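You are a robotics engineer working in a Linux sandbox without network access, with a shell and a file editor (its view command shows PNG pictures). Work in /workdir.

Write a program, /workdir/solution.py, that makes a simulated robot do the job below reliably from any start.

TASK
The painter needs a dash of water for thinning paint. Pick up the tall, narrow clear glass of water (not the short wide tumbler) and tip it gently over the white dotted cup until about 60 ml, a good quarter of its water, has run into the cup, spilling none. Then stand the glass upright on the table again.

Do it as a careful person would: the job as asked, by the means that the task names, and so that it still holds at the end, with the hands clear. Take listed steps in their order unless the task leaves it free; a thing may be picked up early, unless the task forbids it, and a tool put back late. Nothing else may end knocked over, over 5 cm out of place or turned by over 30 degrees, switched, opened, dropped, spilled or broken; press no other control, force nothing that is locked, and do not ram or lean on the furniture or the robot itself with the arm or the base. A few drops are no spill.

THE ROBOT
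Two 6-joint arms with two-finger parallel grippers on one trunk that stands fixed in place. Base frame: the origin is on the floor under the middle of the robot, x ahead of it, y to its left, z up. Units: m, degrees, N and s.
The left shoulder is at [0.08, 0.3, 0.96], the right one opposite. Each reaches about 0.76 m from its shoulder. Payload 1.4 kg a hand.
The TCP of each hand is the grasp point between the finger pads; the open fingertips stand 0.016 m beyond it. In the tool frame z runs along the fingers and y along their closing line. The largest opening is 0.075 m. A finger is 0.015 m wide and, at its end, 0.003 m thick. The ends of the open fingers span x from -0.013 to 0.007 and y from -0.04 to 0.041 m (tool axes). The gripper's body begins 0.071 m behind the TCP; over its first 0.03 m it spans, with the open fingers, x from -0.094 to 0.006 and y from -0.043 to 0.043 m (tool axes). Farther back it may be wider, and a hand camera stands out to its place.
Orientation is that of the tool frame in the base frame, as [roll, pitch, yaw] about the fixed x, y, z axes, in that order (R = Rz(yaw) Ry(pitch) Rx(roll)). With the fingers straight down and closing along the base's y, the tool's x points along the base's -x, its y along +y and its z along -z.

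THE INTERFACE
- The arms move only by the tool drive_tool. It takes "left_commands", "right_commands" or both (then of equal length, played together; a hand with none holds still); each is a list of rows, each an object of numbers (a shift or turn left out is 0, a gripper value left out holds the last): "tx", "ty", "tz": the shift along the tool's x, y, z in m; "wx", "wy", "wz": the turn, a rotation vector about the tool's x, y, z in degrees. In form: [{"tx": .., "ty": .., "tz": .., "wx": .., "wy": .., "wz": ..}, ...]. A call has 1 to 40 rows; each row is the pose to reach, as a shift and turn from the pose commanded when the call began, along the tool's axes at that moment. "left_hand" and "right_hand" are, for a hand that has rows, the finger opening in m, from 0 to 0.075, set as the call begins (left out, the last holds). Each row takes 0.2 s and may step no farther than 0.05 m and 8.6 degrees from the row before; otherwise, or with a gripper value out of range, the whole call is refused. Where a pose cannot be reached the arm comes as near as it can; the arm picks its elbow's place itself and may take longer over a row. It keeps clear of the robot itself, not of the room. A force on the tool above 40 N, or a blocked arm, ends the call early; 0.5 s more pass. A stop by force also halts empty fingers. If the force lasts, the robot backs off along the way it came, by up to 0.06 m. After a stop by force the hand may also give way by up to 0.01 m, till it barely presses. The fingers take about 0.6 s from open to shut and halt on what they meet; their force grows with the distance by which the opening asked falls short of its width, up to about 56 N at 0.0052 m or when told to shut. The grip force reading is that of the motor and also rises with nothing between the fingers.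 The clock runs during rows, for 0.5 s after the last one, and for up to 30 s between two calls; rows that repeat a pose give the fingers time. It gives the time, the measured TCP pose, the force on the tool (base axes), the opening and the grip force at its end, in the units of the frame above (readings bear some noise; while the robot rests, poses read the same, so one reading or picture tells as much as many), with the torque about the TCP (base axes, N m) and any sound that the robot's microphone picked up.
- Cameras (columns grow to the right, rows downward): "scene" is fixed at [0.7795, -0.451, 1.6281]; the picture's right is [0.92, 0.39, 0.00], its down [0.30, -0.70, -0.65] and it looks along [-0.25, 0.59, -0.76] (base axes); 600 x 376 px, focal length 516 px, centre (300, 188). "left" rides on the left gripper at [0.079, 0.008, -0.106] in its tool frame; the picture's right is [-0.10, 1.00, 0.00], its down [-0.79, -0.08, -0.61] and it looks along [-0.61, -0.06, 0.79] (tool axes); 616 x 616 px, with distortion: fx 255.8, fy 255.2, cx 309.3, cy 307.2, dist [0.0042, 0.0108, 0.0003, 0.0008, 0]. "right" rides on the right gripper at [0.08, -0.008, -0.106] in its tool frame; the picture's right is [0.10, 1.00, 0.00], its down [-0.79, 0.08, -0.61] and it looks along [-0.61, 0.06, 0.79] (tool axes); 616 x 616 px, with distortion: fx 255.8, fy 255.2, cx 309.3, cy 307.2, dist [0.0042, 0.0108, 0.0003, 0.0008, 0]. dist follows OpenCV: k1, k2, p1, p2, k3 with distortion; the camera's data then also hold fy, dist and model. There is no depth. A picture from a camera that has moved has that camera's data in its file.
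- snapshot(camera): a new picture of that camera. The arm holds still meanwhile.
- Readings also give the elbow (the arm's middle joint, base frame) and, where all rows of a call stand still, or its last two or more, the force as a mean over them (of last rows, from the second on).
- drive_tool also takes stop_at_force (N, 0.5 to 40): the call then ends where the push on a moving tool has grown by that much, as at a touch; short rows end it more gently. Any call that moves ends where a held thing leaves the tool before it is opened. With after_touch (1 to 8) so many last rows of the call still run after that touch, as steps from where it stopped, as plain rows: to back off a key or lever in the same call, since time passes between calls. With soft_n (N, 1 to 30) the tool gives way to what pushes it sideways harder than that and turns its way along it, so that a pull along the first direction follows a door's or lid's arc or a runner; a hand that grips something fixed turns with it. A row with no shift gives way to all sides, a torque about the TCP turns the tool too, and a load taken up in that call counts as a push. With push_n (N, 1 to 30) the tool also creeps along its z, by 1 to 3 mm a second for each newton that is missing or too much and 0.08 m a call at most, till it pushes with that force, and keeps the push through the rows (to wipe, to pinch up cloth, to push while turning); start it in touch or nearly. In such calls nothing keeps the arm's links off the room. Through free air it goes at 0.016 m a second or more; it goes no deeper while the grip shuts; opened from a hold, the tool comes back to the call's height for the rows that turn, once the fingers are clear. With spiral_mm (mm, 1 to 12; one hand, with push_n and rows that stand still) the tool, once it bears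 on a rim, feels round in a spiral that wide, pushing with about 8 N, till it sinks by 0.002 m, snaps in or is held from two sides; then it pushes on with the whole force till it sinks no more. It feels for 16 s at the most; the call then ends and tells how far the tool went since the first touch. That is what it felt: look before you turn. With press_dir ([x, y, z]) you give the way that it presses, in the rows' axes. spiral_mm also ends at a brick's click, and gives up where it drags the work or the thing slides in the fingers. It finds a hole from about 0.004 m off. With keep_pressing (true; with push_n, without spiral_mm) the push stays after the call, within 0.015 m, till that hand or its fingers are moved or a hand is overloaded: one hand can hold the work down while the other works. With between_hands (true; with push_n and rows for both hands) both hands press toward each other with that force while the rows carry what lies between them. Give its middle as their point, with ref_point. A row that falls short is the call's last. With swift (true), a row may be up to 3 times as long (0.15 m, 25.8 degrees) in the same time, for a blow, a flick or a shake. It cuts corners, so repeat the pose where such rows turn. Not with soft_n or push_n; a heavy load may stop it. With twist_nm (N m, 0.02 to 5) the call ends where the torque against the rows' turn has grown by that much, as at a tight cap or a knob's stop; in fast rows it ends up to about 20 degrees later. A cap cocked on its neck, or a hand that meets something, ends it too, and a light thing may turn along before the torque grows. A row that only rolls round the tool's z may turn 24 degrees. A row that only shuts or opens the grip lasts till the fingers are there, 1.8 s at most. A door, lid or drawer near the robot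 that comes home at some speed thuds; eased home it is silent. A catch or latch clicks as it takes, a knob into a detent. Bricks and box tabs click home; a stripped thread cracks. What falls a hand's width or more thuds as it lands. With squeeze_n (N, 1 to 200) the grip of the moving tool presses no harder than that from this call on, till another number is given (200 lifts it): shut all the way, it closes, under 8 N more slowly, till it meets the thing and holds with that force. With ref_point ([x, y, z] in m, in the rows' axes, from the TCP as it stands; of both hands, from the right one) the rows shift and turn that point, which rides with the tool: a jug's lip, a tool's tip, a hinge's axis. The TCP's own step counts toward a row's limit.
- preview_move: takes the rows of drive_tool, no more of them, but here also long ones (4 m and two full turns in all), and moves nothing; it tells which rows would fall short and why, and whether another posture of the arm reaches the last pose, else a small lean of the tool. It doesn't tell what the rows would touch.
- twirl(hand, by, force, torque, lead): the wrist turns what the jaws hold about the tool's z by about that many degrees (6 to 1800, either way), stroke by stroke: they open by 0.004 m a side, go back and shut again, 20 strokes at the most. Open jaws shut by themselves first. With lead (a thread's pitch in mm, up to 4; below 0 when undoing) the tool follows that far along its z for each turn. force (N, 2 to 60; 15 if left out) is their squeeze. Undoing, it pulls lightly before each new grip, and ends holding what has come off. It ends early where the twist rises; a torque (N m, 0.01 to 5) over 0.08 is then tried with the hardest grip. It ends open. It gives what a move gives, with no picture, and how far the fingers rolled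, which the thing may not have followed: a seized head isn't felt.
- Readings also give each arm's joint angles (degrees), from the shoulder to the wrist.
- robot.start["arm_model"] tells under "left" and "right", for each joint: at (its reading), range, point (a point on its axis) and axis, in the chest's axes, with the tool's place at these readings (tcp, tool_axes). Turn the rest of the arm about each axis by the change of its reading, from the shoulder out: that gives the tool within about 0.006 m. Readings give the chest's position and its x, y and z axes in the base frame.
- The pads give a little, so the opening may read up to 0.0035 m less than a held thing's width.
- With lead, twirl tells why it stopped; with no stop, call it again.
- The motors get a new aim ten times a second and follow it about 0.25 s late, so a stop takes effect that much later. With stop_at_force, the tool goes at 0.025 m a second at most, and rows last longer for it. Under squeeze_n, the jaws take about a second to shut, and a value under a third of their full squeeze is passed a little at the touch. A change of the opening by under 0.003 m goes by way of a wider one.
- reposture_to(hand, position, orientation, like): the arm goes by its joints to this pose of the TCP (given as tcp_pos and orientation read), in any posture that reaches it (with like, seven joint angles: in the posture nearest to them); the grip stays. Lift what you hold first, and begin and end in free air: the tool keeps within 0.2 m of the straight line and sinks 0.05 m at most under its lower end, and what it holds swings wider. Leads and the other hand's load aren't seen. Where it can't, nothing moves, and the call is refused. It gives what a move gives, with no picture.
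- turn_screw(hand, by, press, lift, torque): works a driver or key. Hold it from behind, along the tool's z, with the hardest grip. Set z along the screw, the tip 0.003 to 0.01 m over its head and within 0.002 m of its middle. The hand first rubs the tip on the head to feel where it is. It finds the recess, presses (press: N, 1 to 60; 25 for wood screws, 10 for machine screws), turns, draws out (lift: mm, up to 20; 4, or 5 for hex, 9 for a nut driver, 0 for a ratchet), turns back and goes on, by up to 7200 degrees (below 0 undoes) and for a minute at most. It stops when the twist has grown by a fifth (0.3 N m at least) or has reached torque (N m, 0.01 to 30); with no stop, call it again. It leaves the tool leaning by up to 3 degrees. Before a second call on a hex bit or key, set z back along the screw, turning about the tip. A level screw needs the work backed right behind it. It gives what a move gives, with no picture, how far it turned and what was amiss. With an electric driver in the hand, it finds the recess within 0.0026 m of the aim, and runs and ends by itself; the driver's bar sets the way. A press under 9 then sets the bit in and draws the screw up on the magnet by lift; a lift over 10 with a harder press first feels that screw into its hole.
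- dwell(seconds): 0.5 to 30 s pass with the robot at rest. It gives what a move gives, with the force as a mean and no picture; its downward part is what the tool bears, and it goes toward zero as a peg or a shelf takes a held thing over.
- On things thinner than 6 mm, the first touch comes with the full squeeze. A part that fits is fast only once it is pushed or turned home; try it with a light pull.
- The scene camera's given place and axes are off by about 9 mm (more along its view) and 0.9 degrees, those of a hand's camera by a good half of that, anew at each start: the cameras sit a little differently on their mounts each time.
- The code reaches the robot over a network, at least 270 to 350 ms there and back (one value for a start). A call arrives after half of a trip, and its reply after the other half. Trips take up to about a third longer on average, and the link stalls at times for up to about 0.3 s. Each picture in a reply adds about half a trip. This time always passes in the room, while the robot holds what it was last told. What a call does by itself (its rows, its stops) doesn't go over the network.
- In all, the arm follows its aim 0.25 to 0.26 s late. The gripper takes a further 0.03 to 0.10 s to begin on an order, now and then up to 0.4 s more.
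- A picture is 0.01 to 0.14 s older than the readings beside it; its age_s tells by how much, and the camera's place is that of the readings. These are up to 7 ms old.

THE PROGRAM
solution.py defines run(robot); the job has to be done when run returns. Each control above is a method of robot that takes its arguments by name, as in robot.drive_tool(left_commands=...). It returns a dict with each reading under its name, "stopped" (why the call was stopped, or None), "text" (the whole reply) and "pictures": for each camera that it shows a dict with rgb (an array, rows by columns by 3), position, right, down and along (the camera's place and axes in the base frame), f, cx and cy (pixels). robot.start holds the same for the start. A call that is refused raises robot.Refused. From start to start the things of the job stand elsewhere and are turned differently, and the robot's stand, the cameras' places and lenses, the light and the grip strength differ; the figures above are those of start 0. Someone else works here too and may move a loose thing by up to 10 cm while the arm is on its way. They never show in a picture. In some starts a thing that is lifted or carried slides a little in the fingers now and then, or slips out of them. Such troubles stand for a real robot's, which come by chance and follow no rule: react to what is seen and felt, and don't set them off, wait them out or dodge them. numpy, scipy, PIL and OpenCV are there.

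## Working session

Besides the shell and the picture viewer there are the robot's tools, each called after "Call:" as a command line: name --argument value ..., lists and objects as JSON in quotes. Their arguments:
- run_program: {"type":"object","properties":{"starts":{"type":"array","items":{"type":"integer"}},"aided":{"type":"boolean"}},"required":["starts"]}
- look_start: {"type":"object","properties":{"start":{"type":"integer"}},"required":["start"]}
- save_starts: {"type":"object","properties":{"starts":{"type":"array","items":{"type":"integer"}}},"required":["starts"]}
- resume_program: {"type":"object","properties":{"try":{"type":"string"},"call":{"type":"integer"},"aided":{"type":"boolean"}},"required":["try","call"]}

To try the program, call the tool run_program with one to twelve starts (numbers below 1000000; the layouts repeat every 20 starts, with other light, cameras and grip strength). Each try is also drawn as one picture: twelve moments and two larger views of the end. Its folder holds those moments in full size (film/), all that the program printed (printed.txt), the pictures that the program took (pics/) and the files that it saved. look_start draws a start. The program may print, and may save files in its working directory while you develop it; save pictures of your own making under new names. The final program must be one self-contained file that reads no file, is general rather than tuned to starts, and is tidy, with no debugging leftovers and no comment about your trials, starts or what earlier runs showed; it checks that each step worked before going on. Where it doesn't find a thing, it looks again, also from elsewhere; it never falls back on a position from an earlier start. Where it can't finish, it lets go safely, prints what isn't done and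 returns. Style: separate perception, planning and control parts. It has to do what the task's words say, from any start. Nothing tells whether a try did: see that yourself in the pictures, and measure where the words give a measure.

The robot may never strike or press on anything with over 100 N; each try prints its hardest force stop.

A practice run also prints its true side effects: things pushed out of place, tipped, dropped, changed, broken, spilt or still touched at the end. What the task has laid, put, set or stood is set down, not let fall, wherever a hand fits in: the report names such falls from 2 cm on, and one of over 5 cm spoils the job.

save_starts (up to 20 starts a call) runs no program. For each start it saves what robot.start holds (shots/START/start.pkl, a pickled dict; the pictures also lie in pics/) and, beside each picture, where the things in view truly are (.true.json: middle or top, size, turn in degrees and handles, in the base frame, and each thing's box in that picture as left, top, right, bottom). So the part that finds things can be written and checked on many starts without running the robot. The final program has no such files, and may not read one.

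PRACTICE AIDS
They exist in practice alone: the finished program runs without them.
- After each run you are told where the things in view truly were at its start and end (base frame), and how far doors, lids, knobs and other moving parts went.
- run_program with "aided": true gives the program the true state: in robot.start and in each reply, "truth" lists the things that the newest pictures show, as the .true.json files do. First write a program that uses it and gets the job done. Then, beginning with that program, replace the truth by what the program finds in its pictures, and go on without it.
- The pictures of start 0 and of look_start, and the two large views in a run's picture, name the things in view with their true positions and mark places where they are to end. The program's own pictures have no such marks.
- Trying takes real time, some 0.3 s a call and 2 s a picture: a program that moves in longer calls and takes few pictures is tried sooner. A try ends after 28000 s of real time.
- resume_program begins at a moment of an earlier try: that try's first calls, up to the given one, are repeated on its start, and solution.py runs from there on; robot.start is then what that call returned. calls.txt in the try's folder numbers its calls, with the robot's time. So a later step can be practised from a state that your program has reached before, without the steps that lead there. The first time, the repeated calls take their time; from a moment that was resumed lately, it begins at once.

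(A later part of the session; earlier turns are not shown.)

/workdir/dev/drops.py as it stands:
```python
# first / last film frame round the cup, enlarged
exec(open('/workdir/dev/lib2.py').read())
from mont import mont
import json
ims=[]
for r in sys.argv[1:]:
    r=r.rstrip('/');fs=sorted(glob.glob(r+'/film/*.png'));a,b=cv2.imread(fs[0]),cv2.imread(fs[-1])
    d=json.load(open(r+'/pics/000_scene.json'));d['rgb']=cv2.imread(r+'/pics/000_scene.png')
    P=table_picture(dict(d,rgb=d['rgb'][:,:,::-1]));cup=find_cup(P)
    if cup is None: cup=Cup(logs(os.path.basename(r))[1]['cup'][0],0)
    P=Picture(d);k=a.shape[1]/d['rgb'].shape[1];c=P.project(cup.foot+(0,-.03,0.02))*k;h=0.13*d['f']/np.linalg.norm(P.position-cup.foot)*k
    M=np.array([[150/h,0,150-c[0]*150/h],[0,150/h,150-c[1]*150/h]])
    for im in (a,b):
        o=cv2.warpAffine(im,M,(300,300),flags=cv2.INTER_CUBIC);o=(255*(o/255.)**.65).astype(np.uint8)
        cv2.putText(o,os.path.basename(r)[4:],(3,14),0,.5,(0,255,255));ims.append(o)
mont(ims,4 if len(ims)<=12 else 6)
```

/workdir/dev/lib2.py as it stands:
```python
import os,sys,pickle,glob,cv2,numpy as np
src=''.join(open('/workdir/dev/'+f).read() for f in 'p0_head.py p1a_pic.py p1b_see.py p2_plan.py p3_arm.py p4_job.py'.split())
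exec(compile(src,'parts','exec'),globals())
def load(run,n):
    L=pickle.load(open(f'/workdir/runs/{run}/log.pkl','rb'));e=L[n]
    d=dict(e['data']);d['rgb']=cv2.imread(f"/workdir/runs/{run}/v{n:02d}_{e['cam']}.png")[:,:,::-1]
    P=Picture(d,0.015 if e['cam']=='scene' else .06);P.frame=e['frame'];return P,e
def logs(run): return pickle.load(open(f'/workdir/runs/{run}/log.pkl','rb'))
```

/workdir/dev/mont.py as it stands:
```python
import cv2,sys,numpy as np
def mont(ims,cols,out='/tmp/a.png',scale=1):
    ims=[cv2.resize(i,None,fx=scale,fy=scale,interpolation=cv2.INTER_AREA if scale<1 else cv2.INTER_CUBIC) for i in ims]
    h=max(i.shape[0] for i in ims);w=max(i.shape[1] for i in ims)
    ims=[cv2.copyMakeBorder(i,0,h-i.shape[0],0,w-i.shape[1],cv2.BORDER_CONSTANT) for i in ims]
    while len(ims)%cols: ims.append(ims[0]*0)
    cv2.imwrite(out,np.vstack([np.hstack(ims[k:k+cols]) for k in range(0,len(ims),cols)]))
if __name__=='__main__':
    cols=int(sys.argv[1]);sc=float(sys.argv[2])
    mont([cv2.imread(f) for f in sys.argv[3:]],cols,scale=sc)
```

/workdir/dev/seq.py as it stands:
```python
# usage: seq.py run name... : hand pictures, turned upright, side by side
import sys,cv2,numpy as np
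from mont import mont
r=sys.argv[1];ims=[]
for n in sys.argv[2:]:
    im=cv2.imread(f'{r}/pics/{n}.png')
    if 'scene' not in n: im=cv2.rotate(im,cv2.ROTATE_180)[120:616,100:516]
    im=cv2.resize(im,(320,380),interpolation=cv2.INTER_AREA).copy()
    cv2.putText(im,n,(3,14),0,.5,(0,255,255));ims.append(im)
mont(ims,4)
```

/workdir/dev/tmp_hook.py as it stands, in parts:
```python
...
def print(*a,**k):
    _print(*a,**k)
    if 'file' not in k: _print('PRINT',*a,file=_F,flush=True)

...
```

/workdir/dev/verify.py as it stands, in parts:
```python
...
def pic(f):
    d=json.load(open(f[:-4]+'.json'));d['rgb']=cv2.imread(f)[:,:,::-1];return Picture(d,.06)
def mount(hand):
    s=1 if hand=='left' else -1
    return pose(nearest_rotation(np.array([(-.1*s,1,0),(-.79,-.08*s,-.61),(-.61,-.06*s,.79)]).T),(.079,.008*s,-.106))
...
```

View /tmp/v.png

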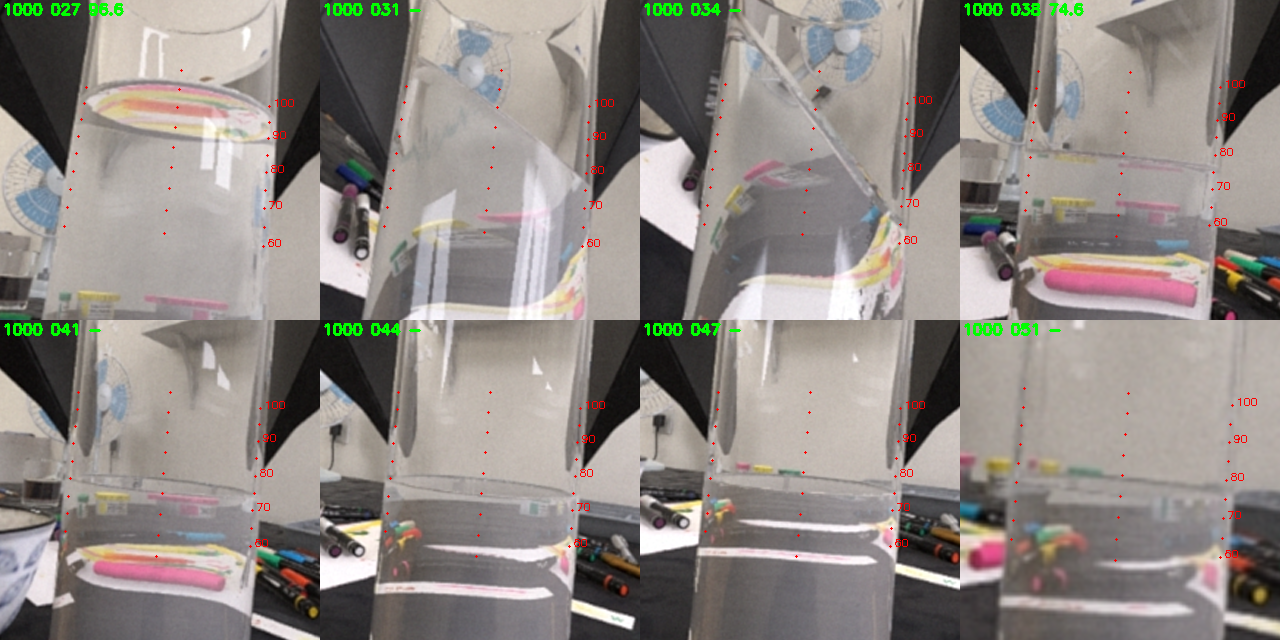

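Call:
run_program --starts '[1011,1012,1013,1015,1016,1017,1018,1019]'

```text
start 1011: the program ran to its end; ended at 103 s after 35 calls; force stops 0; side effects: none; picture: runs/024_start1011/film.png
truly, at the start (base frame, m): tall glass middle [0.534, -0.072, 0.835], turned -109.0 degrees; dotted coffee cup middle [0.557, 0.076, 0.798], turned 164.0 degrees; painting table top [0.82, 0.2, 0.76], turned -90.0 degrees; title card middle [0.675, -0.375, 0.762], its own corners [[0.635, -0.313, 0.76], [0.639, -0.44, 0.76], [0.715, -0.437, 0.76], [0.711, -0.31, 0.76]], 100% lying open; eraser middle [0.7, -0.27, 0.766], turned -164.0 degrees; daisy sketch card middle [0.69, -0.185, 0.762], its own corners [[0.641, -0.144, 0.76], [0.634, -0.217, 0.76], [0.739, -0.226, 0.76], [0.745, -0.153, 0.76]], 100% lying open; plum paint marker middle [0.744, 0.263, 0.767], turned -125.0 degrees; white paint marker middle [0.758, 0.249, 0.768], turned -155.0 degrees; plum marker cap middle [0.763, 0.307, 0.769], turned -126.0 degrees; ink pad middle [0.71, -0.525, 0.768], turned -90.0 degrees; white marker cap middle [0.775, 0.294, 0.769], turned -155.0 degrees; blank watercolour card middle [0.7, 0.535, 0.761], its own corners [[0.645, 0.568, 0.76], [0.65, 0.495, 0.76], [0.755, 0.502, 0.76], [0.75, 0.576, 0.76]], 100% lying open; stained backing sheet middle [0.776, 0.23, 0.76], its own corners [[0.666, 0.335, 0.76], [0.644, 0.155, 0.761], [0.887, 0.125, 0.761], [0.909, 0.306, 0.76]], 100% lying open; drawing pencil middle [0.79, -0.33, 0.764], turned -78.0 degrees; dark blue marker cap middle [0.792, 0.378, 0.767], turned -37.0 degrees; pink marker cap middle [0.778, 0.161, 0.768], turned 147.0 degrees
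truly, at the end (base frame, m): tall glass middle [0.536, -0.071, 0.835], turned -109.0 degrees; dotted coffee cup middle [0.557, 0.076, 0.798], turned 164.0 degrees; painting table top [0.82, 0.2, 0.76], turned -90.0 degrees; daisy sketch card middle [0.69, -0.185, 0.762], its own corners [[0.641, -0.144, 0.76], [0.634, -0.217, 0.76], [0.739, -0.226, 0.76], [0.745, -0.153, 0.76]], 100% lying open; eraser middle [0.7, -0.27, 0.766], turned -164.0 degrees; drawing pencil middle [0.79, -0.33, 0.764], turned -78.0 degrees; paper test strip middle [0.762, 0.019, 0.761], its own corners [[0.749, 0.098, 0.76], [0.754, -0.06, 0.76], [0.776, -0.059, 0.76], [0.77, 0.098, 0.76]], 100% lying open; gold marker cap middle [0.852, -0.096, 0.768], turned -124.0 degrees
About 65 ml have left the glass.

start 1012: the program ran to its end; ended at 107 s after 35 calls; force stops 0; side effects: none; picture: runs/024_start1012/film.png
truly, at the start (base frame, m): tall glass middle [0.526, -0.098, 0.835], turned 159.0 degrees; dotted coffee cup middle [0.551, 0.069, 0.798], turned -147.0 degrees; painting table top [0.82, 0.2, 0.76], turned -90.0 degrees; title card middle [0.675, -0.375, 0.762], its own corners [[0.635, -0.313, 0.76], [0.639, -0.44, 0.76], [0.715, -0.437, 0.76], [0.711, -0.31, 0.76]], 100% lying open; eraser middle [0.7, -0.27, 0.766], turned -164.0 degrees; daisy sketch card middle [0.69, -0.185, 0.762], its own corners [[0.641, -0.144, 0.76], [0.634, -0.217, 0.76], [0.739, -0.226, 0.76], [0.745, -0.153, 0.76]], 100% lying open; plum paint marker middle [0.744, 0.263, 0.767], turned -125.0 degrees; white paint marker middle [0.758, 0.249, 0.768], turned -155.0 degrees; plum marker cap middle [0.763, 0.307, 0.769], turned -126.0 degrees; ink pad middle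 [0.71, -0.525, 0.768], turned -90.0 degrees; white marker cap middle [0.775, 0.294, 0.769], turned -155.0 degrees; blank watercolour card middle [0.7, 0.535, 0.761], its own corners [[0.645, 0.568, 0.76], [0.65, 0.495, 0.76], [0.755, 0.502, 0.76], [0.75, 0.576, 0.76]], 100% lying open; stained backing sheet middle [0.776, 0.23, 0.76], its own corners [[0.666, 0.335, 0.76], [0.644, 0.155, 0.761], [0.887, 0.125, 0.761], [0.909, 0.306, 0.76]], 100% lying open; drawing pencil middle [0.79, -0.33, 0.764], turned -78.0 degrees; dark blue marker cap middle [0.792, 0.378, 0.767], turned -37.0 degrees; pink marker cap middle [0.778, 0.161, 0.768], turned 147.0 degrees
truly, at the end (base frame, m): tall glass middle [0.527, -0.098, 0.835], turned 160.0 degrees; dotted coffee cup middle [0.551, 0.069, 0.798], turned -147.0 degrees; painting table top [0.82, 0.2, 0.76], turned -90.0 degrees; daisy sketch card middle [0.69, -0.185, 0.762], its own corners [[0.641, -0.144, 0.76], [0.634, -0.217, 0.76], [0.739, -0.226, 0.76], [0.745, -0.153, 0.76]], 100% lying open; paper test strip middle [0.762, 0.019, 0.761], its own corners [[0.749, 0.098, 0.76], [0.754, -0.06, 0.76], [0.776, -0.059, 0.76], [0.77, 0.098, 0.76]], 100% lying open; eraser middle [0.7, -0.27, 0.766], turned -164.0 degrees; pink marker cap middle [0.778, 0.161, 0.768], turned 147.0 degrees; pink paint marker middle [0.806, 0.111, 0.766], turned -110.0 degrees; title card middle [0.675, -0.375, 0.762], its own corners [[0.635, -0.313, 0.76], [0.639, -0.44, 0.76], [0.715, -0.437, 0.76], [0.711, -0.31, 0.76]], 100% lying open; plum paint marker middle [0.744, 0.263, 0.767], turned -125.0 degrees; white paint marker middle [0.758, 0.249, 0.768], turned -155.0 degrees
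About 57 ml have left the glass.

start 1013: the program ran to its end; ended at 107 s after 35 calls; force stops 0; side effects: none; picture: runs/024_start1013/film.png
truly, at the start (base frame, m): tall glass middle [0.585, -0.101, 0.835], turned -96.0 degrees; dotted coffee cup middle [0.608, 0.068, 0.798], turned -51.0 degrees; title card middle [0.725, -0.375, 0.762], its own corners [[0.685, -0.313, 0.76], [0.689, -0.44, 0.76], [0.765, -0.437, 0.76], [0.761, -0.31, 0.76]], 100% lying open; eraser middle [0.75, -0.27, 0.766], turned -164.0 degrees; daisy sketch card middle [0.74, -0.185, 0.762], its own corners [[0.691, -0.144, 0.76], [0.684, -0.217, 0.76], [0.789, -0.226, 0.76], [0.795, -0.153, 0.76]], 100% lying open; plum paint marker middle [0.794, 0.263, 0.767], turned -125.0 degrees; white paint marker middle [0.808, 0.249, 0.768], turned -155.0 degrees; ink pad middle [0.76, -0.525, 0.768], turned -90.0 degrees; plum marker cap middle [0.813, 0.307, 0.769], turned -126.0 degrees; white marker cap middle [0.825, 0.294, 0.769], turned -155.0 degrees
truly, at the end (base frame, m): tall glass middle [0.586, -0.1, 0.835], turned -96.0 degrees; dotted coffee cup middle [0.608, 0.068, 0.798], turned -51.0 degrees; daisy sketch card middle [0.74, -0.185, 0.762], its own corners [[0.691, -0.144, 0.76], [0.684, -0.217, 0.76], [0.789, -0.226, 0.76], [0.795, -0.153, 0.76]], 100% lying open; paper test strip middle [0.812, 0.019, 0.761], its own corners [[0.799, 0.098, 0.76], [0.804, -0.06, 0.76], [0.826, -0.059, 0.76], [0.82, 0.098, 0.76]], 100% lying open; eraser middle [0.75, -0.27, 0.766], turned -164.0 degrees; pink marker cap middle [0.828, 0.161, 0.768], turned 147.0 degrees; pink paint marker middle [0.856, 0.111, 0.766], turned -110.0 degrees; yellow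 paint marker middle [0.893, 0.056, 0.767], turned -123.0 degrees
About 61 ml have left the glass.

start 1015: the program ran to its end; ended at 107 s after 35 calls; force stops 0; side effects: none; picture: runs/024_start1015/film.png
truly, at the start (base frame, m): tall glass middle [0.625, -0.195, 0.835], turned 85.0 degrees; dotted coffee cup middle [0.626, 0.006, 0.798], turned -43.0 degrees; painting table top [0.87, 0.2, 0.76], turned -90.0 degrees; title card middle [0.725, -0.375, 0.762], its own corners [[0.685, -0.313, 0.76], [0.689, -0.44, 0.76], [0.765, -0.437, 0.76], [0.761, -0.31, 0.76]], 100% lying open; eraser middle [0.75, -0.27, 0.766], turned -164.0 degrees; daisy sketch card middle [0.74, -0.185, 0.762], its own corners [[0.691, -0.144, 0.76], [0.684, -0.217, 0.76], [0.789, -0.226, 0.76], [0.795, -0.153, 0.76]], 100% lying open; plum paint marker middle [0.794, 0.263, 0.767], turned -125.0 degrees; ink pad middle [0.76, -0.525, 0.768], turned -90.0 degrees; white paint marker middle [0.808, 0.249, 0.768], turned -155.0 degrees; plum marker cap middle [0.813, 0.307, 0.769], turned -126.0 degrees; blank watercolour card middle [0.75, 0.535, 0.761], its own corners [[0.695, 0.568, 0.76], [0.7, 0.495, 0.76], [0.805, 0.502, 0.76], [0.8, 0.576, 0.76]], 100% lying open; white marker cap middle [0.825, 0.294, 0.769], turned -155.0 degrees
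truly, at the end (base frame, m): tall glass middle [0.628, -0.194, 0.835], turned 89.0 degrees; dotted coffee cup middle [0.626, 0.006, 0.798], turned -43.0 degrees; painting table top [0.87, 0.2, 0.76], turned -90.0 degrees; daisy sketch card middle [0.74, -0.185, 0.762], its own corners [[0.691, -0.144, 0.76], [0.684, -0.217, 0.76], [0.789, -0.226, 0.76], [0.795, -0.153, 0.76]], 100% lying open; eraser middle [0.75, -0.27, 0.766], turned -164.0 degrees; title card middle [0.725, -0.375, 0.762], its own corners [[0.685, -0.313, 0.76], [0.689, -0.44, 0.76], [0.765, -0.437, 0.76], [0.761, -0.31, 0.76]], 100% lying open; drawing pencil middle [0.84, -0.33, 0.764], turned -78.0 degrees; ink pad middle [0.76, -0.525, 0.768], turned -90.0 degrees; paper test strip middle [0.812, 0.019, 0.761], its own corners [[0.799, 0.098, 0.76], [0.804, -0.06, 0.76], [0.826, -0.059, 0.76], [0.82, 0.098, 0.76]], 100% lying open
About 61 ml have left the glass.

start 1016: the program ran to its end; ended at 370 s after 123 calls; force stops 0; side effects: none; picture: runs/024_start1016/film.png
truly, at the start (base frame, m): tall glass middle [0.655, -0.025, 0.835], turned 23.0 degrees; dotted coffee cup middle [0.555, 0.129, 0.798], turned -150.0 degrees; painting table top [0.87, 0.2, 0.76], turned -90.0 degrees; eraser middle [0.75, -0.27, 0.766], turned -164.0 degrees; daisy sketch card middle [0.74, -0.185, 0.762], its own corners [[0.691, -0.144, 0.76], [0.684, -0.217, 0.76], [0.789, -0.226, 0.76], [0.795, -0.153, 0.76]], 100% lying open; plum paint marker middle [0.794, 0.263, 0.767], turned -125.0 degrees; white paint marker middle [0.808, 0.249, 0.768], turned -155.0 degrees; plum marker cap middle [0.813, 0.307, 0.769], turned -126.0 degrees; blank watercolour card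 middle [0.75, 0.535, 0.761], its own corners [[0.695, 0.568, 0.76], [0.7, 0.495, 0.76], [0.805, 0.502, 0.76], [0.8, 0.576, 0.76]], 100% lying open; white marker cap middle [0.825, 0.294, 0.769], turned -155.0 degrees
truly, at the end (base frame, m): tall glass middle [0.594, -0.042, 0.835], turned 22.0 degrees; dotted coffee cup middle [0.555, 0.129, 0.798], turned -150.0 degrees; painting table top [0.87, 0.2, 0.76], turned -90.0 degrees; daisy sketch card middle [0.74, -0.185, 0.762], its own corners [[0.691, -0.144, 0.76], [0.684, -0.217, 0.76], [0.789, -0.226, 0.76], [0.795, -0.153, 0.76]], 100% lying open; eraser middle [0.75, -0.27, 0.766], turned -164.0 degrees; paper test strip middle [0.812, 0.019, 0.761], its own corners [[0.799, 0.098, 0.76], [0.804, -0.06, 0.76], [0.826, -0.059, 0.76], [0.82, 0.098, 0.76]], 100% lying open; title card middle [0.725, -0.375, 0.762], its own corners [[0.685, -0.313, 0.76], [0.689, -0.44, 0.76], [0.765, -0.437, 0.76], [0.761, -0.31, 0.76]], 100% lying open
Trouble: the right arm was stopped: stopped in row 13 (right hand): the arm was blocked; the commanded pose is now the measured one.
Trouble: the glass has slid in the fingers.
Trouble: the right arm was stopped: stopped in row 12 (right hand): the arm was blocked; the commanded pose is now the measured one.
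Trouble: the glass has slid in the fingers.
About 66 ml have left the glass.

start 1017: the program ran to its end; ended at 107 s after 35 calls; force stops 0; side effects: none; picture: runs/024_start1017/film.png
truly, at the start (base frame, m): tall glass middle [0.565, -0.086, 0.835], turned 154.0 degrees; dotted coffee cup middle [0.562, 0.072, 0.798], turned -37.0 degrees; painting table top [0.82, 0.15, 0.76], turned -90.0 degrees; daisy sketch card middle [0.69, -0.235, 0.762], its own corners [[0.641, -0.194, 0.76], [0.634, -0.267, 0.76], [0.739, -0.276, 0.76], [0.745, -0.203, 0.76]], 100% lying open; eraser middle [0.7, -0.32, 0.766], turned -164.0 degrees; title card middle [0.675, -0.425, 0.762], its own corners [[0.635, -0.363, 0.76], [0.639, -0.49, 0.76], [0.715, -0.487, 0.76], [0.711, -0.36, 0.76]], 100% lying open; plum paint marker middle [0.744, 0.213, 0.767], turned -125.0 degrees; blank watercolour card middle [0.7, 0.485, 0.761], its own corners [[0.645, 0.518, 0.76], [0.65, 0.445, 0.76], [0.755, 0.452, 0.76], [0.75, 0.526, 0.76]], 100% lying open; plum marker cap middle [0.763, 0.257, 0.769], turned -126.0 degrees; white paint marker middle [0.758, 0.199, 0.768], turned -155.0 degrees; white marker cap middle [0.775, 0.244, 0.769], turned -155.0 degrees; dark blue marker cap middle [0.792, 0.328, 0.767], turned -37.0 degrees; stained backing sheet middle [0.776, 0.18, 0.76], its own corners [[0.666, 0.285, 0.76], [0.644, 0.105, 0.761], [0.887, 0.075, 0.761], [0.909, 0.256, 0.76]], 100% lying open; ink pad middle [0.71, -0.575, 0.768], turned -90.0 degrees; pink marker cap middle [0.778, 0.111, 0.768], turned 147.0 degrees; dark green marker cap middle [0.822, 0.373, 0.767], turned -51.0 degrees
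truly, at the end (base frame, m): tall glass middle [0.566, -0.083, 0.835], turned 156.0 degrees; dotted coffee cup middle [0.562, 0.072, 0.798], turned -37.0 degrees; painting table top [0.82, 0.15, 0.76], turned -90.0 degrees; daisy sketch card middle [0.69, -0.235, 0.762], its own corners [[0.641, -0.194, 0.76], [0.634, -0.267, 0.76], [0.739, -0.276, 0.76], [0.745, -0.203, 0.76]], 100% lying open; paper test strip middle [0.762, -0.031, 0.761], its own corners [[0.749, 0.048, 0.76], [0.754, -0.11, 0.76], [0.776, -0.109, 0.76], [0.77, 0.048, 0.76]], 100% lying open; eraser middle [0.7, -0.32, 0.766], turned -164.0 degrees; pink marker cap middle [0.778, 0.111, 0.768], turned 147.0 degrees; pink paint marker middle [0.806, 0.061, 0.766], turned -110.0 degrees; title card middle [0.675, -0.425, 0.762], its own corners [[0.635, -0.363, 0.76], [0.639, -0.49, 0.76], [0.715, -0.487, 0.76], [0.711, -0.36, 0.76]], 100% lying open
About 65 ml have left the glass.

start 1018: the program ran to its end; ended at 117 s after 35 calls; force stops 0; side effects: none; picture: runs/024_start1018/film.png
truly, at the start (base frame, m): tall glass middle [0.747, 0.027, 0.835], turned -158.0 degrees; dotted coffee cup middle [0.596, 0.25, 0.798], turned -66.0 degrees; painting table top [0.87, 0.25, 0.76], turned -90.0 degrees; title card middle [0.725, -0.325, 0.762], its own corners [[0.685, -0.263, 0.76], [0.689, -0.39, 0.76], [0.765, -0.387, 0.76], [0.761, -0.26, 0.76]], 100% lying open; eraser middle [0.75, -0.22, 0.766], turned -164.0 degrees; daisy sketch card middle [0.74, -0.135, 0.762], its own corners [[0.691, -0.094, 0.76], [0.684, -0.167, 0.76], [0.789, -0.176, 0.76], [0.795, -0.103, 0.76]], 100% lying open; ink pad middle [0.76, -0.475, 0.768], turned -90.0 degrees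; plum paint marker middle [0.794, 0.313, 0.767], turned -125.0 degrees; white paint marker middle [0.808, 0.299, 0.768], turned -155.0 degrees; white marker cap middle [0.825, 0.344, 0.769], turned -155.0 degrees; stained backing sheet middle [0.826, 0.28, 0.76], its own corners [[0.716, 0.385, 0.76], [0.694, 0.205, 0.761], [0.937, 0.175, 0.761], [0.959, 0.356, 0.76]], 100% lying open
truly, at the end (base frame, m): tall glass middle [0.746, 0.022, 0.835], turned -153.0 degrees; dotted coffee cup middle [0.596, 0.25, 0.798], turned -66.0 degrees; paper test strip middle [0.812, 0.069, 0.761], its own corners [[0.799, 0.148, 0.76], [0.804, -0.01, 0.76], [0.826, -0.009, 0.76], [0.82, 0.148, 0.76]], 100% lying open; pink marker cap middle [0.828, 0.211, 0.768], turned 147.0 degrees; daisy sketch card middle [0.74, -0.135, 0.762], its own corners [[0.691, -0.094, 0.76], [0.684, -0.167, 0.76], [0.789, -0.176, 0.76], [0.795, -0.103, 0.76]], 100% lying open; pink paint marker middle [0.856, 0.161, 0.766], turned -110.0 degrees; yellow paint marker middle [0.893, 0.106, 0.767], turned -123.0 degrees; orange paint marker middle [0.898, 0.056, 0.767], turned -123.0 degrees; white paint marker middle [0.808, 0.299, 0.768], turned -155.0 degrees; plum paint marker middle [0.794, 0.313, 0.767], turned -125.0 degrees; stained backing sheet middle [0.826, 0.28, 0.76], its own corners [[0.716, 0.385, 0.76], [0.694, 0.205, 0.761], [0.937, 0.175, 0.761], [0.959, 0.356, 0.76]], 100% lying open; red paint marker middle [0.925, 0.125, 0.767], turned -126.0 degrees; orange marker cap middle [0.924, 0.097, 0.767], turned -123.0 degrees; gold marker cap middle [0.902, -0.046, 0.768], turned -124.0 degrees; yellow marker cap middle [0.92, 0.146, 0.767], turned -123.0 degrees; eraser middle [0.75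, -0.22, 0.766], turned -164.0 degrees
About 60 ml have left the glass.

start 1019: the program ran to its end; ended at 118 s after 37 calls; force stops 0; side effects: none; picture: runs/024_start1019/film.png
truly, at the start (base frame, m): tall glass middle [0.622, -0.044, 0.835], turned 121.0 degrees; dotted coffee cup middle [0.569, 0.234, 0.798], turned -150.0 degrees; painting table top [0.82, 0.2, 0.76], turned -90.0 degrees; title card middle [0.675, -0.375, 0.762], its own corners [[0.635, -0.313, 0.76], [0.639, -0.44, 0.76], [0.715, -0.437, 0.76], [0.711, -0.31, 0.76]], 100% lying open; eraser middle [0.7, -0.27, 0.766], turned -164.0 degrees; daisy sketch card middle [0.69, -0.185, 0.762], its own corners [[0.641, -0.144, 0.76], [0.634, -0.217, 0.76], [0.739, -0.226, 0.76], [0.745, -0.153, 0.76]], 100% lying open; plum paint marker middle [0.744, 0.263, 0.767], turned -125.0 degrees; white paint marker middle [0.758, 0.249, 0.768], turned -155.0 degrees; plum marker cap middle [0.763, 0.307, 0.769], turned -126.0 degrees; ink pad middle [0.71, -0.525, 0.768], turned -90.0 degrees; white marker cap middle [0.775, 0.294, 0.769], turned -155.0 degrees; blank watercolour card middle [0.7, 0.535, 0.761], its own corners [[0.645, 0.568, 0.76], [0.65, 0.495, 0.76], [0.755, 0.502, 0.76], [0.75, 0.576, 0.76]], 100% lying open; stained backing sheet middle [0.776, 0.23, 0.76], its own corners [[0.666, 0.335, 0.76], [0.644, 0.155, 0.761], [0.887, 0.125, 0.761], [0.909, 0.306, 0.76]], 100% lying open; drawing pencil middle [0.79, -0.33, 0.764], turned -78.0 degrees; dark blue marker cap middle [0.792, 0.378, 0.767], turned -37.0 degrees; pink marker cap middle [0.778, 0.161, 0.768], turned 147.0 degrees
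truly, at the end (base frame, m): tall glass middle [0.624, -0.044, 0.835], turned 123.0 degrees; dotted coffee cup middle [0.569, 0.234, 0.798], turned -150.0 degrees; paper test strip middle [0.762, 0.019, 0.761], its own corners [[0.749, 0.098, 0.76], [0.754, -0.06, 0.76], [0.776, -0.059, 0.76], [0.77, 0.098, 0.76]], 100% lying open; daisy sketch card middle [0.69, -0.185, 0.762], its own corners [[0.641, -0.144, 0.76], [0.634, -0.217, 0.76], [0.739, -0.226, 0.76], [0.745, -0.153, 0.76]], 100% lying open; pink marker cap middle [0.778, 0.161, 0.768], turned 147.0 degrees; pink paint marker middle [0.806, 0.111, 0.766], turned -110.0 degrees; yellow paint marker middle [0.843, 0.056, 0.767], turned -123.0 degrees; stained backing sheet middle [0.776, 0.23, 0.76], its own corners [[0.666, 0.335, 0.76], [0.644, 0.155, 0.761], [0.887, 0.125, 0.761], [0.909, 0.306, 0.76]], 100% lying open; orange paint marker middle [0.848, 0.006, 0.767], turned -123.0 degrees; eraser middle [0.7, -0.27, 0.766], turned -164.0 degrees; gold marker cap middle [0.852, -0.096, 0.768], turned -124.0 degrees; red paint marker middle [0.875, 0.075, 0.767], turned -126.0 degrees; orange marker cap middle [0.874, 0.047, 0.767], turned -123.0 degrees; yellow marker cap middle [0.87, 0.096, 0.767], turned -123.0 degrees; flower painting middle [0.818, 0.234, 0.762], its own corners [[0.739, 0.292, 0.761], [0.739, 0.176, 0.761], [0.898, 0.176, 0.763], [0.897, 0.292, 0.766]], 100% lying open; gold metallic marker middle [0.878, -0.056, 0.767], turned -124.0 degrees
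About 64 ml have left the glass.
```

```bash
cd /workdir/dev; OMP_NUM_THREADS=1 python verify.py ../runs/024_* > /tmp/o.txt; cut -c1-70 /tmp/o.txt; cp /tmp/a.png /tmp/v.png; python drops.py ../runs/024_*; python -c "
import cv2;i=cv2.imread('/tmp/a.png');cv2.imwrite('/tmp/a.png',cv2.resize(i,None,fx=.7,fy=.7,interpolation=cv2.INTER_AREA))"; ls ../runs/024_start1016/pics/*.png | xargs -n1 basename | sed 's/.png//' | tr '\n' ' '
```

```text
1011 before 0.0970 after 0.0000 -> nan ml  (fits 0.59 0.58); About 65 
1016 before 0.0000 after 0.0000 -> nan ml  (fits 0.52 0.54); Trouble: 
1015 before 0.0963 after 0.0732 -> 63 ml  (fits 0.56 0.57); About 61 m
1018 before 0.0000 after 0.0741 -> nan ml  (fits 0.41 0.41); About 60 
1012 before 0.0000 after 0.0756 -> nan ml  (fits 0.55 0.54); About 57 
1019 before 0.0968 after 0.0735 -> 64 ml  (fits 0.54 0.56); About 64 m
000_left 000_right 000_scene 003_scene 006_scene 007_right 010_right 012_right 015_right 017_right 021_right 023_right 028_right 033_scene 036_scene 037_right 040_right 043_right 045_right 048_right 051_right 052_right 056_right 061_scene 064_scene 065_right 068_right 070_right 073_right 075_right 079_right 081_right 085_right 090_scene 093_scene 094_right 097_right 099_right 101_right 104_right 106_right 107_right 111_right 116_scene 118_scene 119_right 121_right 124_right 126_right 128_right 131_right 132_scene 134_right 135_scene 137_right 139_right 143_right 145_right 147_right 151_right 
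```

View /tmp/v.png

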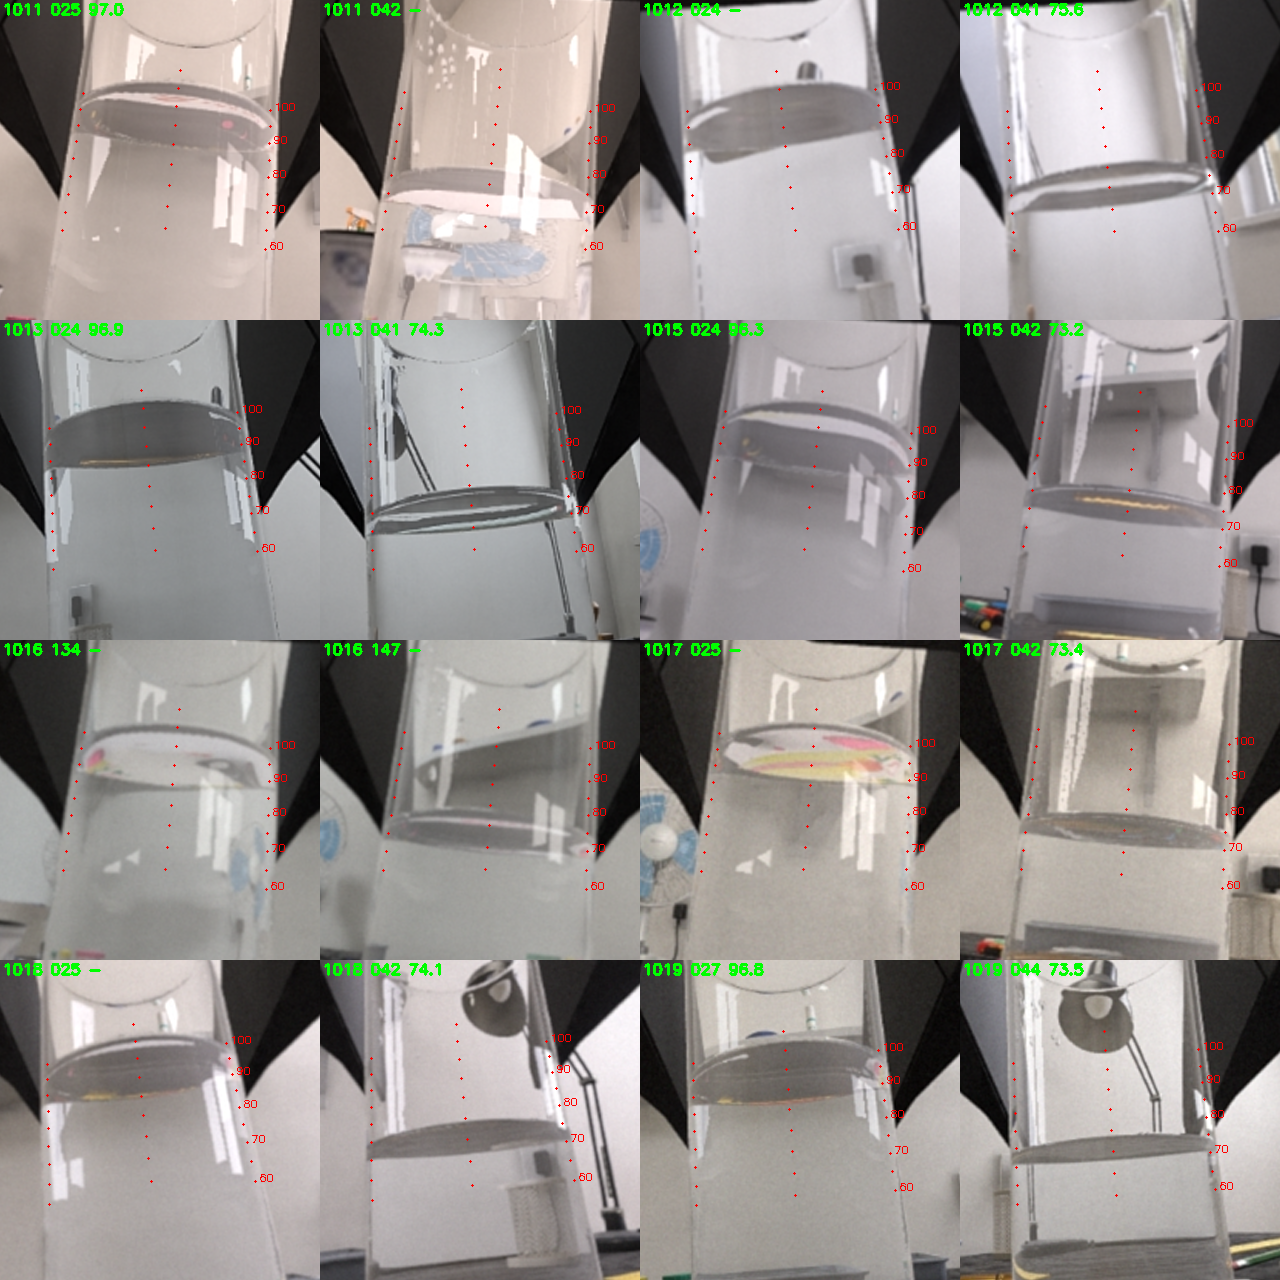

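View /tmp/a.png

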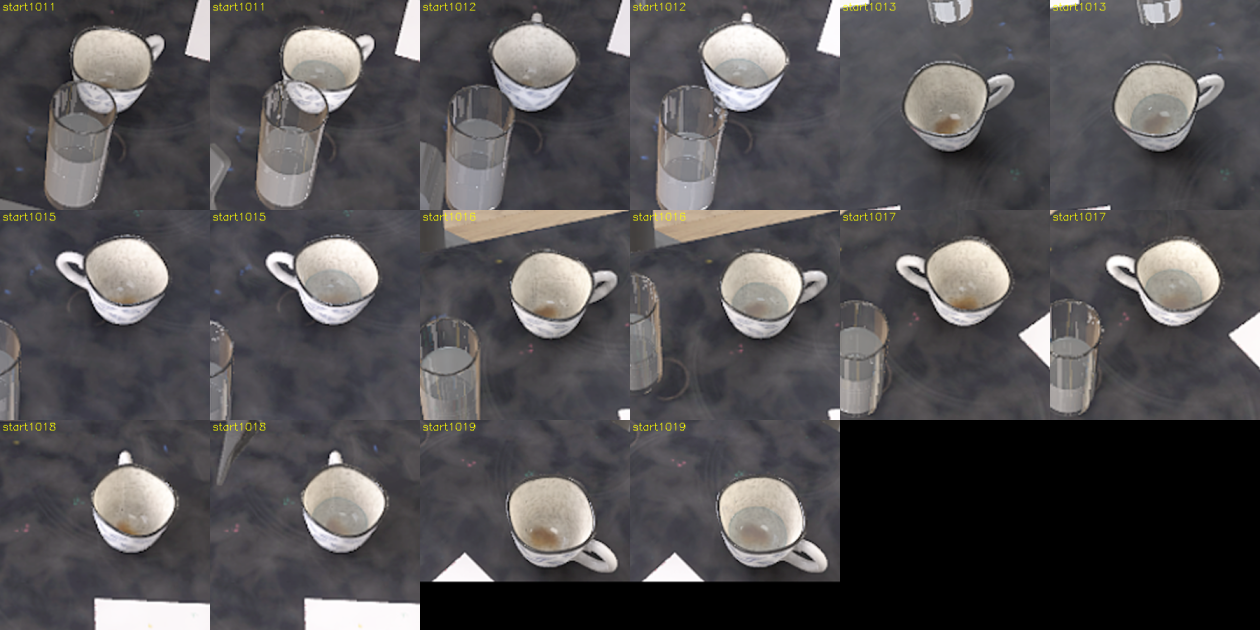

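View /workdir/runs/024_start1016/film.png

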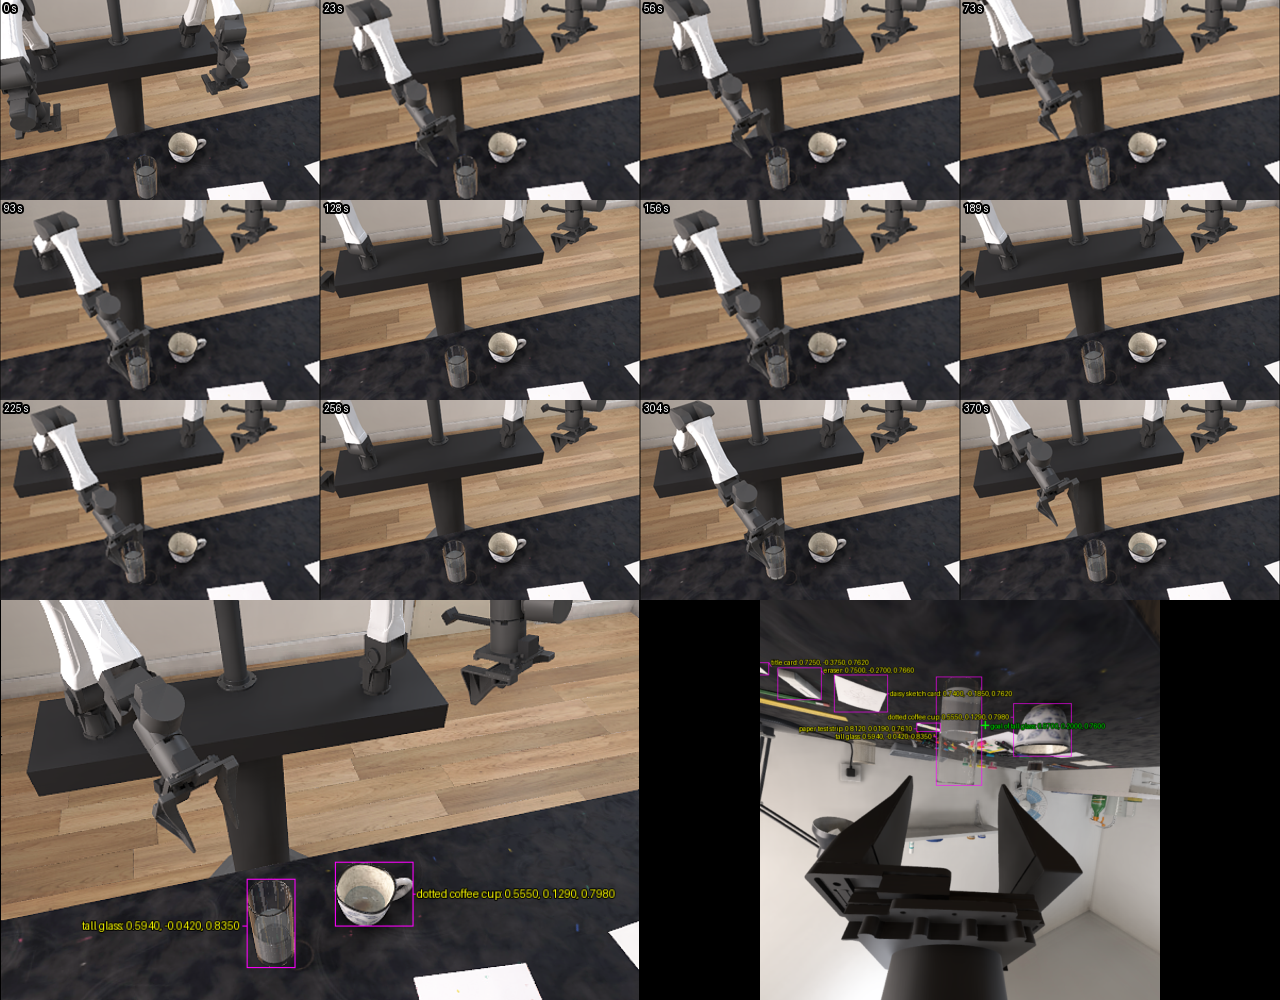

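```bash
cd /workdir/dev; python seq.py ../runs/024_start1016 017_right 021_right 048_right 051_right 075_right 079_right 104_right 106_right; sed -n 10,20p ../runs/024_start1016/calls.txt; cat > /tmp/m.py <<'E'
import sys;sys.path.insert(0,'/workdir/dev')
from verify import *
for n in '017 021 023 048 051 075 079 081 104 106 128 131'.split():
    P=pic(f'/workdir/runs/024_start1016/pics/{n}_right.png');t=P.frame@np.linalg.inv(mount('right'));print(n,t[:3,3].round(4))
E
python /tmp/m.py
```

```text
10 27.2 s snapshot
11 31.7 s drive_tool
12 32.0 s snapshot
13 36.1 s drive_tool
14 36.4 s snapshot
15 43.2 s drive_tool
16 44.3 s reposture_to
17 44.6 s snapshot
18 48.2 s drive_tool
19 48.5 s snapshot
20 52.9 s drive_tool
017 [ 0.6485 -0.0157  0.866 ]
021 [ 0.6207 -0.0287  0.8668]
023 [ 0.6131 -0.0305  0.8625]
048 [ 0.6115 -0.0312  0.8646]
051 [ 0.6215 -0.0262  0.9313]
075 [ 0.607  -0.0316  0.8651]
079 [ 0.5968 -0.0374  0.8661]
081 [ 0.5886 -0.0392  0.8643]
104 [ 0.5892 -0.0415  0.865 ]
106 [ 0.598  -0.0359  0.9312]
128 [ 0.5884 -0.0355  0.865 ]
131 [ 0.5876 -0.0352  0.8901]
```

View /tmp/a.png

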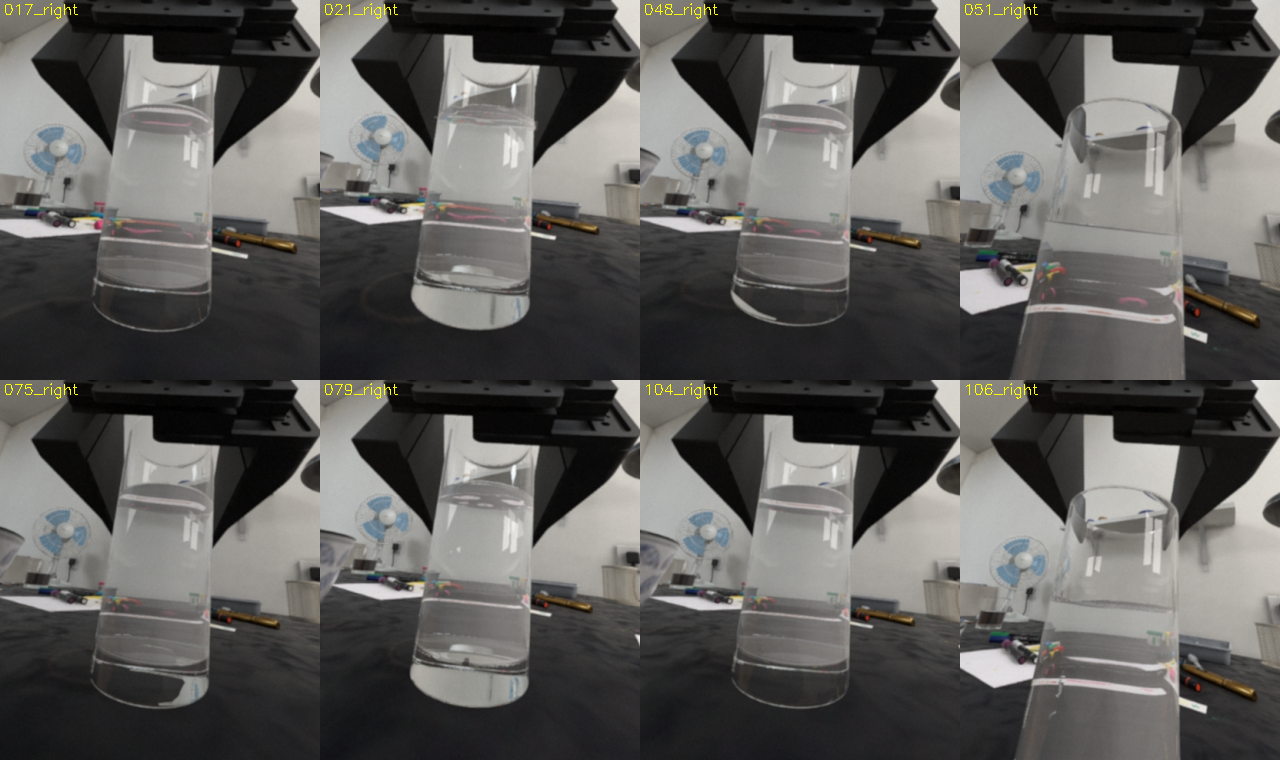

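```bash
cd /workdir/dev; cp ../solution.py final_v1.py; md5sum final_v1.py; cat mk.sh; cat dev_trace.py; ls; grep -l "blocked" ../runs/*/printed.txt
```

```text
576b32c551c94a99f27db91a77bc61eb  final_v1.py
#!/bin/sh
cd /workdir/dev; cat p0_head.py p1a_pic.py p1b_see.py p2_plan.py p3_arm.py p4_job.py "$@" > ../solution.py; python -m py_compile ../solution.py && wc -l ../solution.py


# ---- development tracing
import pickle,time
_LOG=[];_F=open('trace.txt','w');_LAST={};_JOB=[]
def _p(*a): print(*a,file=_F,flush=True)
def _r(v,k=1000): return ','.join(map(str,np.round(np.asarray(v)*k).astype(int)))
_search=search
def search(*a,**k):
    r=_search(*a,**k);_LAST['v']=float(r[1]);return r
def _wrapf(name,fmt):
    f=globals()[name]
    def g(*a,**k):
        r=f(*a,**k);_p('   ',name,f"{_LAST.get('v',0):.2f}",fmt(r,a) if r is not None else None);return r
    globals()[name]=g
_wrapf('find_glass',lambda r,a:_r(r));_wrapf('find_cup',lambda r,a:_r(r.foot)+f' h{r.handle:.0f}')
_wrapf('fit_cup',lambda r,a:'d '+_r(r.foot-a[1].foot));_wrapf('water_level',lambda r,a:f'{r*1000:.1f}');_wrapf('mount_error',lambda r,a:_r(r))
_wrapf('fit_glass',lambda r,a:f"s{r[1]:.2f} d {_r((np.linalg.inv(a[1])@r[0])[:3]@(0,0,.08,1)-(0,0,.08))} lean {np.degrees((np.linalg.inv(a[1])@r[0])[:2,2]).round(1)} tilt {np.degrees(np.arccos(min(1,r[0][2,2]))):.1f} foot {_r(r[0][:3,3])}")
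_pp=plan_pour
_wrapf('plan_job',lambda r,a:f'{r.hand} h{r.grip[2,3]} yaw {r.yaw:.0f} cost {r.cost:.1f}')
def _wrapm(cls,name):
    f=getattr(cls,name)
    def g(self,*a,**k):
        if cls is Job: _JOB[:]=[self]
        _p(name,*[round(x,1) for x in a if isinstance(x,float)]);return f(self,*a,**k)
    setattr(cls,name,g)
_tip=Job.tip
def _t(self): _p('POUR',round(self.pour.direction),self.pour.spin,self.pour.rise,'q',self.arm.q.round().astype(int).tolist());return _tip(self)
Job.tip=_t
for n in 'survey approach pick_up take_aim tilt_to tip put_down lower let_go carry_to back_away'.split(): _wrapm(Job,n)
_fol=Arm._follow
def _follow(self,path,weights):
    try: _fol(self,path,weights)
    finally:
        T=self.chain.forward(path[-1:])[0][0]
        _p('  move',len(path),'t',self.reply['clock'],'W',round(self.weight,1),'gap',_r([np.linalg.norm(self.command[:3,3]-self.reading[:3,3])]),'err',_r(self.tool[:3,3]-T[:3,3]),'dq',_r(self.q-path[-1],10),'w',self.width,self.reply['stopped'] or '',_tilts(self),self.reply.get('sound') or '')
def _true_tilt(v):
    e=v['foot_top_z'][1]-v['foot_top_z'][0]
    ts=np.arange(v['tilt']-.6,v['tilt']+.6,.05);ex=.15*np.cos(np.radians(ts))+(.0297+.0316)*np.sin(np.radians(ts))
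    return ts[np.argmin(np.abs(ex-e))]
def _tilts(arm):
    J=_JOB[0]
    if J.grip is None or arm.weight==0 or J.held_glass()[2,2]>.9: return ''
    t=[x for x in arm.reply.get('truth') or [] if x['name']=='tall glass']
    return f'TILT want {J.tilt:.1f} est {np.degrees(np.arccos(J.held_glass()[2,2])):.1f} '+(f"true {t[0]['tilt']}" if t else '')
Arm._follow=_follow
def _save(cam,P,rgb,arm=None):
    n=len(_LOG);J=_JOB[0]
    _LOG.append(dict(n=n,cam=cam,data={k:v for k,v in rgb.items() if k!='rgb'},frame=P.frame,tool=arm and arm.tool,q=arm and arm.q,grip=J.grip,place=J.place,level=J.level,tilt=J.tilt,cup=J.cup and (J.cup.foot,J.cup.handle),truth=_LAST.get('truth')))
    cv2.imwrite(f'v{n:02d}_{cam}.png',rgb['rgb'][:,:,::-1]);pickle.dump(_LOG,open('log.pkl','wb'))
    t=_LAST.get('truth') or {}
    _p('  pic',n,cam,'off '+_r(arm.offset,10) if arm else '',*[f"{k[:4]} {_r(v['centre'])} {v['tilt']}" for k,v in t.items()])
class _Robot:
    def __init__(s,r): s.r=r
    def __getattr__(s,n): return getattr(s.r,n)
    def snapshot(s,camera):
        r=s.r.snapshot(camera=camera);_LAST['pic']=r['pictures'][camera]
        _LAST['truth']={x['name']:x for x in r.get('truth') or [] if x['name'] in('tall glass','dotted coffee cup')};return r
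_look=Arm.look;_scene=Job.scene
def _l(self): P=_look(self);_save(self.hand,P,_LAST['pic'],self);return P
def _s(self): P=_scene(self);_save('scene',P,_LAST['pic']);return P
Arm.look=_l;Job.scene=_s
_run=run
def run(robot): _run(_Robot(robot))

_print=print
def print(*a,**k):
    _print(*a,**k)
    if 'file' not in k: _print('PRINT',*a,file=_F,flush=True)
an1.py
an2.py
c1.py
cam.py
cs1.py
cs2.py
cs3.py
cupset.py
data.py
dev_log.py
dev_trace.py
devlib.py
drops.py
e1.py
e2.py
e3.py
e4.py
e5.py
e6.py
e7.py
f1.py
final_v1.py
fits.pkl
g1.py
g2.pkl
g2.py
hookA.py
hookB.py
hookC.py
kin.py
lib2.py
mk.sh
mont.py
mot.py
moved.py
mv1.py
mv2.py
near.py
o1.pkl
o1.py
p0_head.py
p1a_old.py
p1a_pic.py
p1b_see.py
p2_old.py
p2_plan.py
p3_arm.py
p3_old.py
p4_job.py
prof.pkl
qc.py
s1.py
s2.py
seq.py
sm.sh
t1.py
t2.py
t3.py
t4.py
t5.py
th1.py
th2.py
tl1.py
tl2.py
tmp_hook.py
verify.py
w1.py
w2.py
w3.py
wl1.py
wl2.py
wl3.py
wl4.py
z1.py
z2.py
z3.py
z4.py
z5.py
../runs/005_start21/printed.txt
../runs/005_start26/printed.txt
../runs/005_start35/printed.txt
../runs/005_start38/printed.txt
../runs/006_start38/printed.txt
../runs/007_start38/printed.txt
../runs/009_start38/printed.txt
../runs/011_start30/printed.txt
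../runs/015_start47/printed.txt
../runs/024_start1016/printed.txt
```

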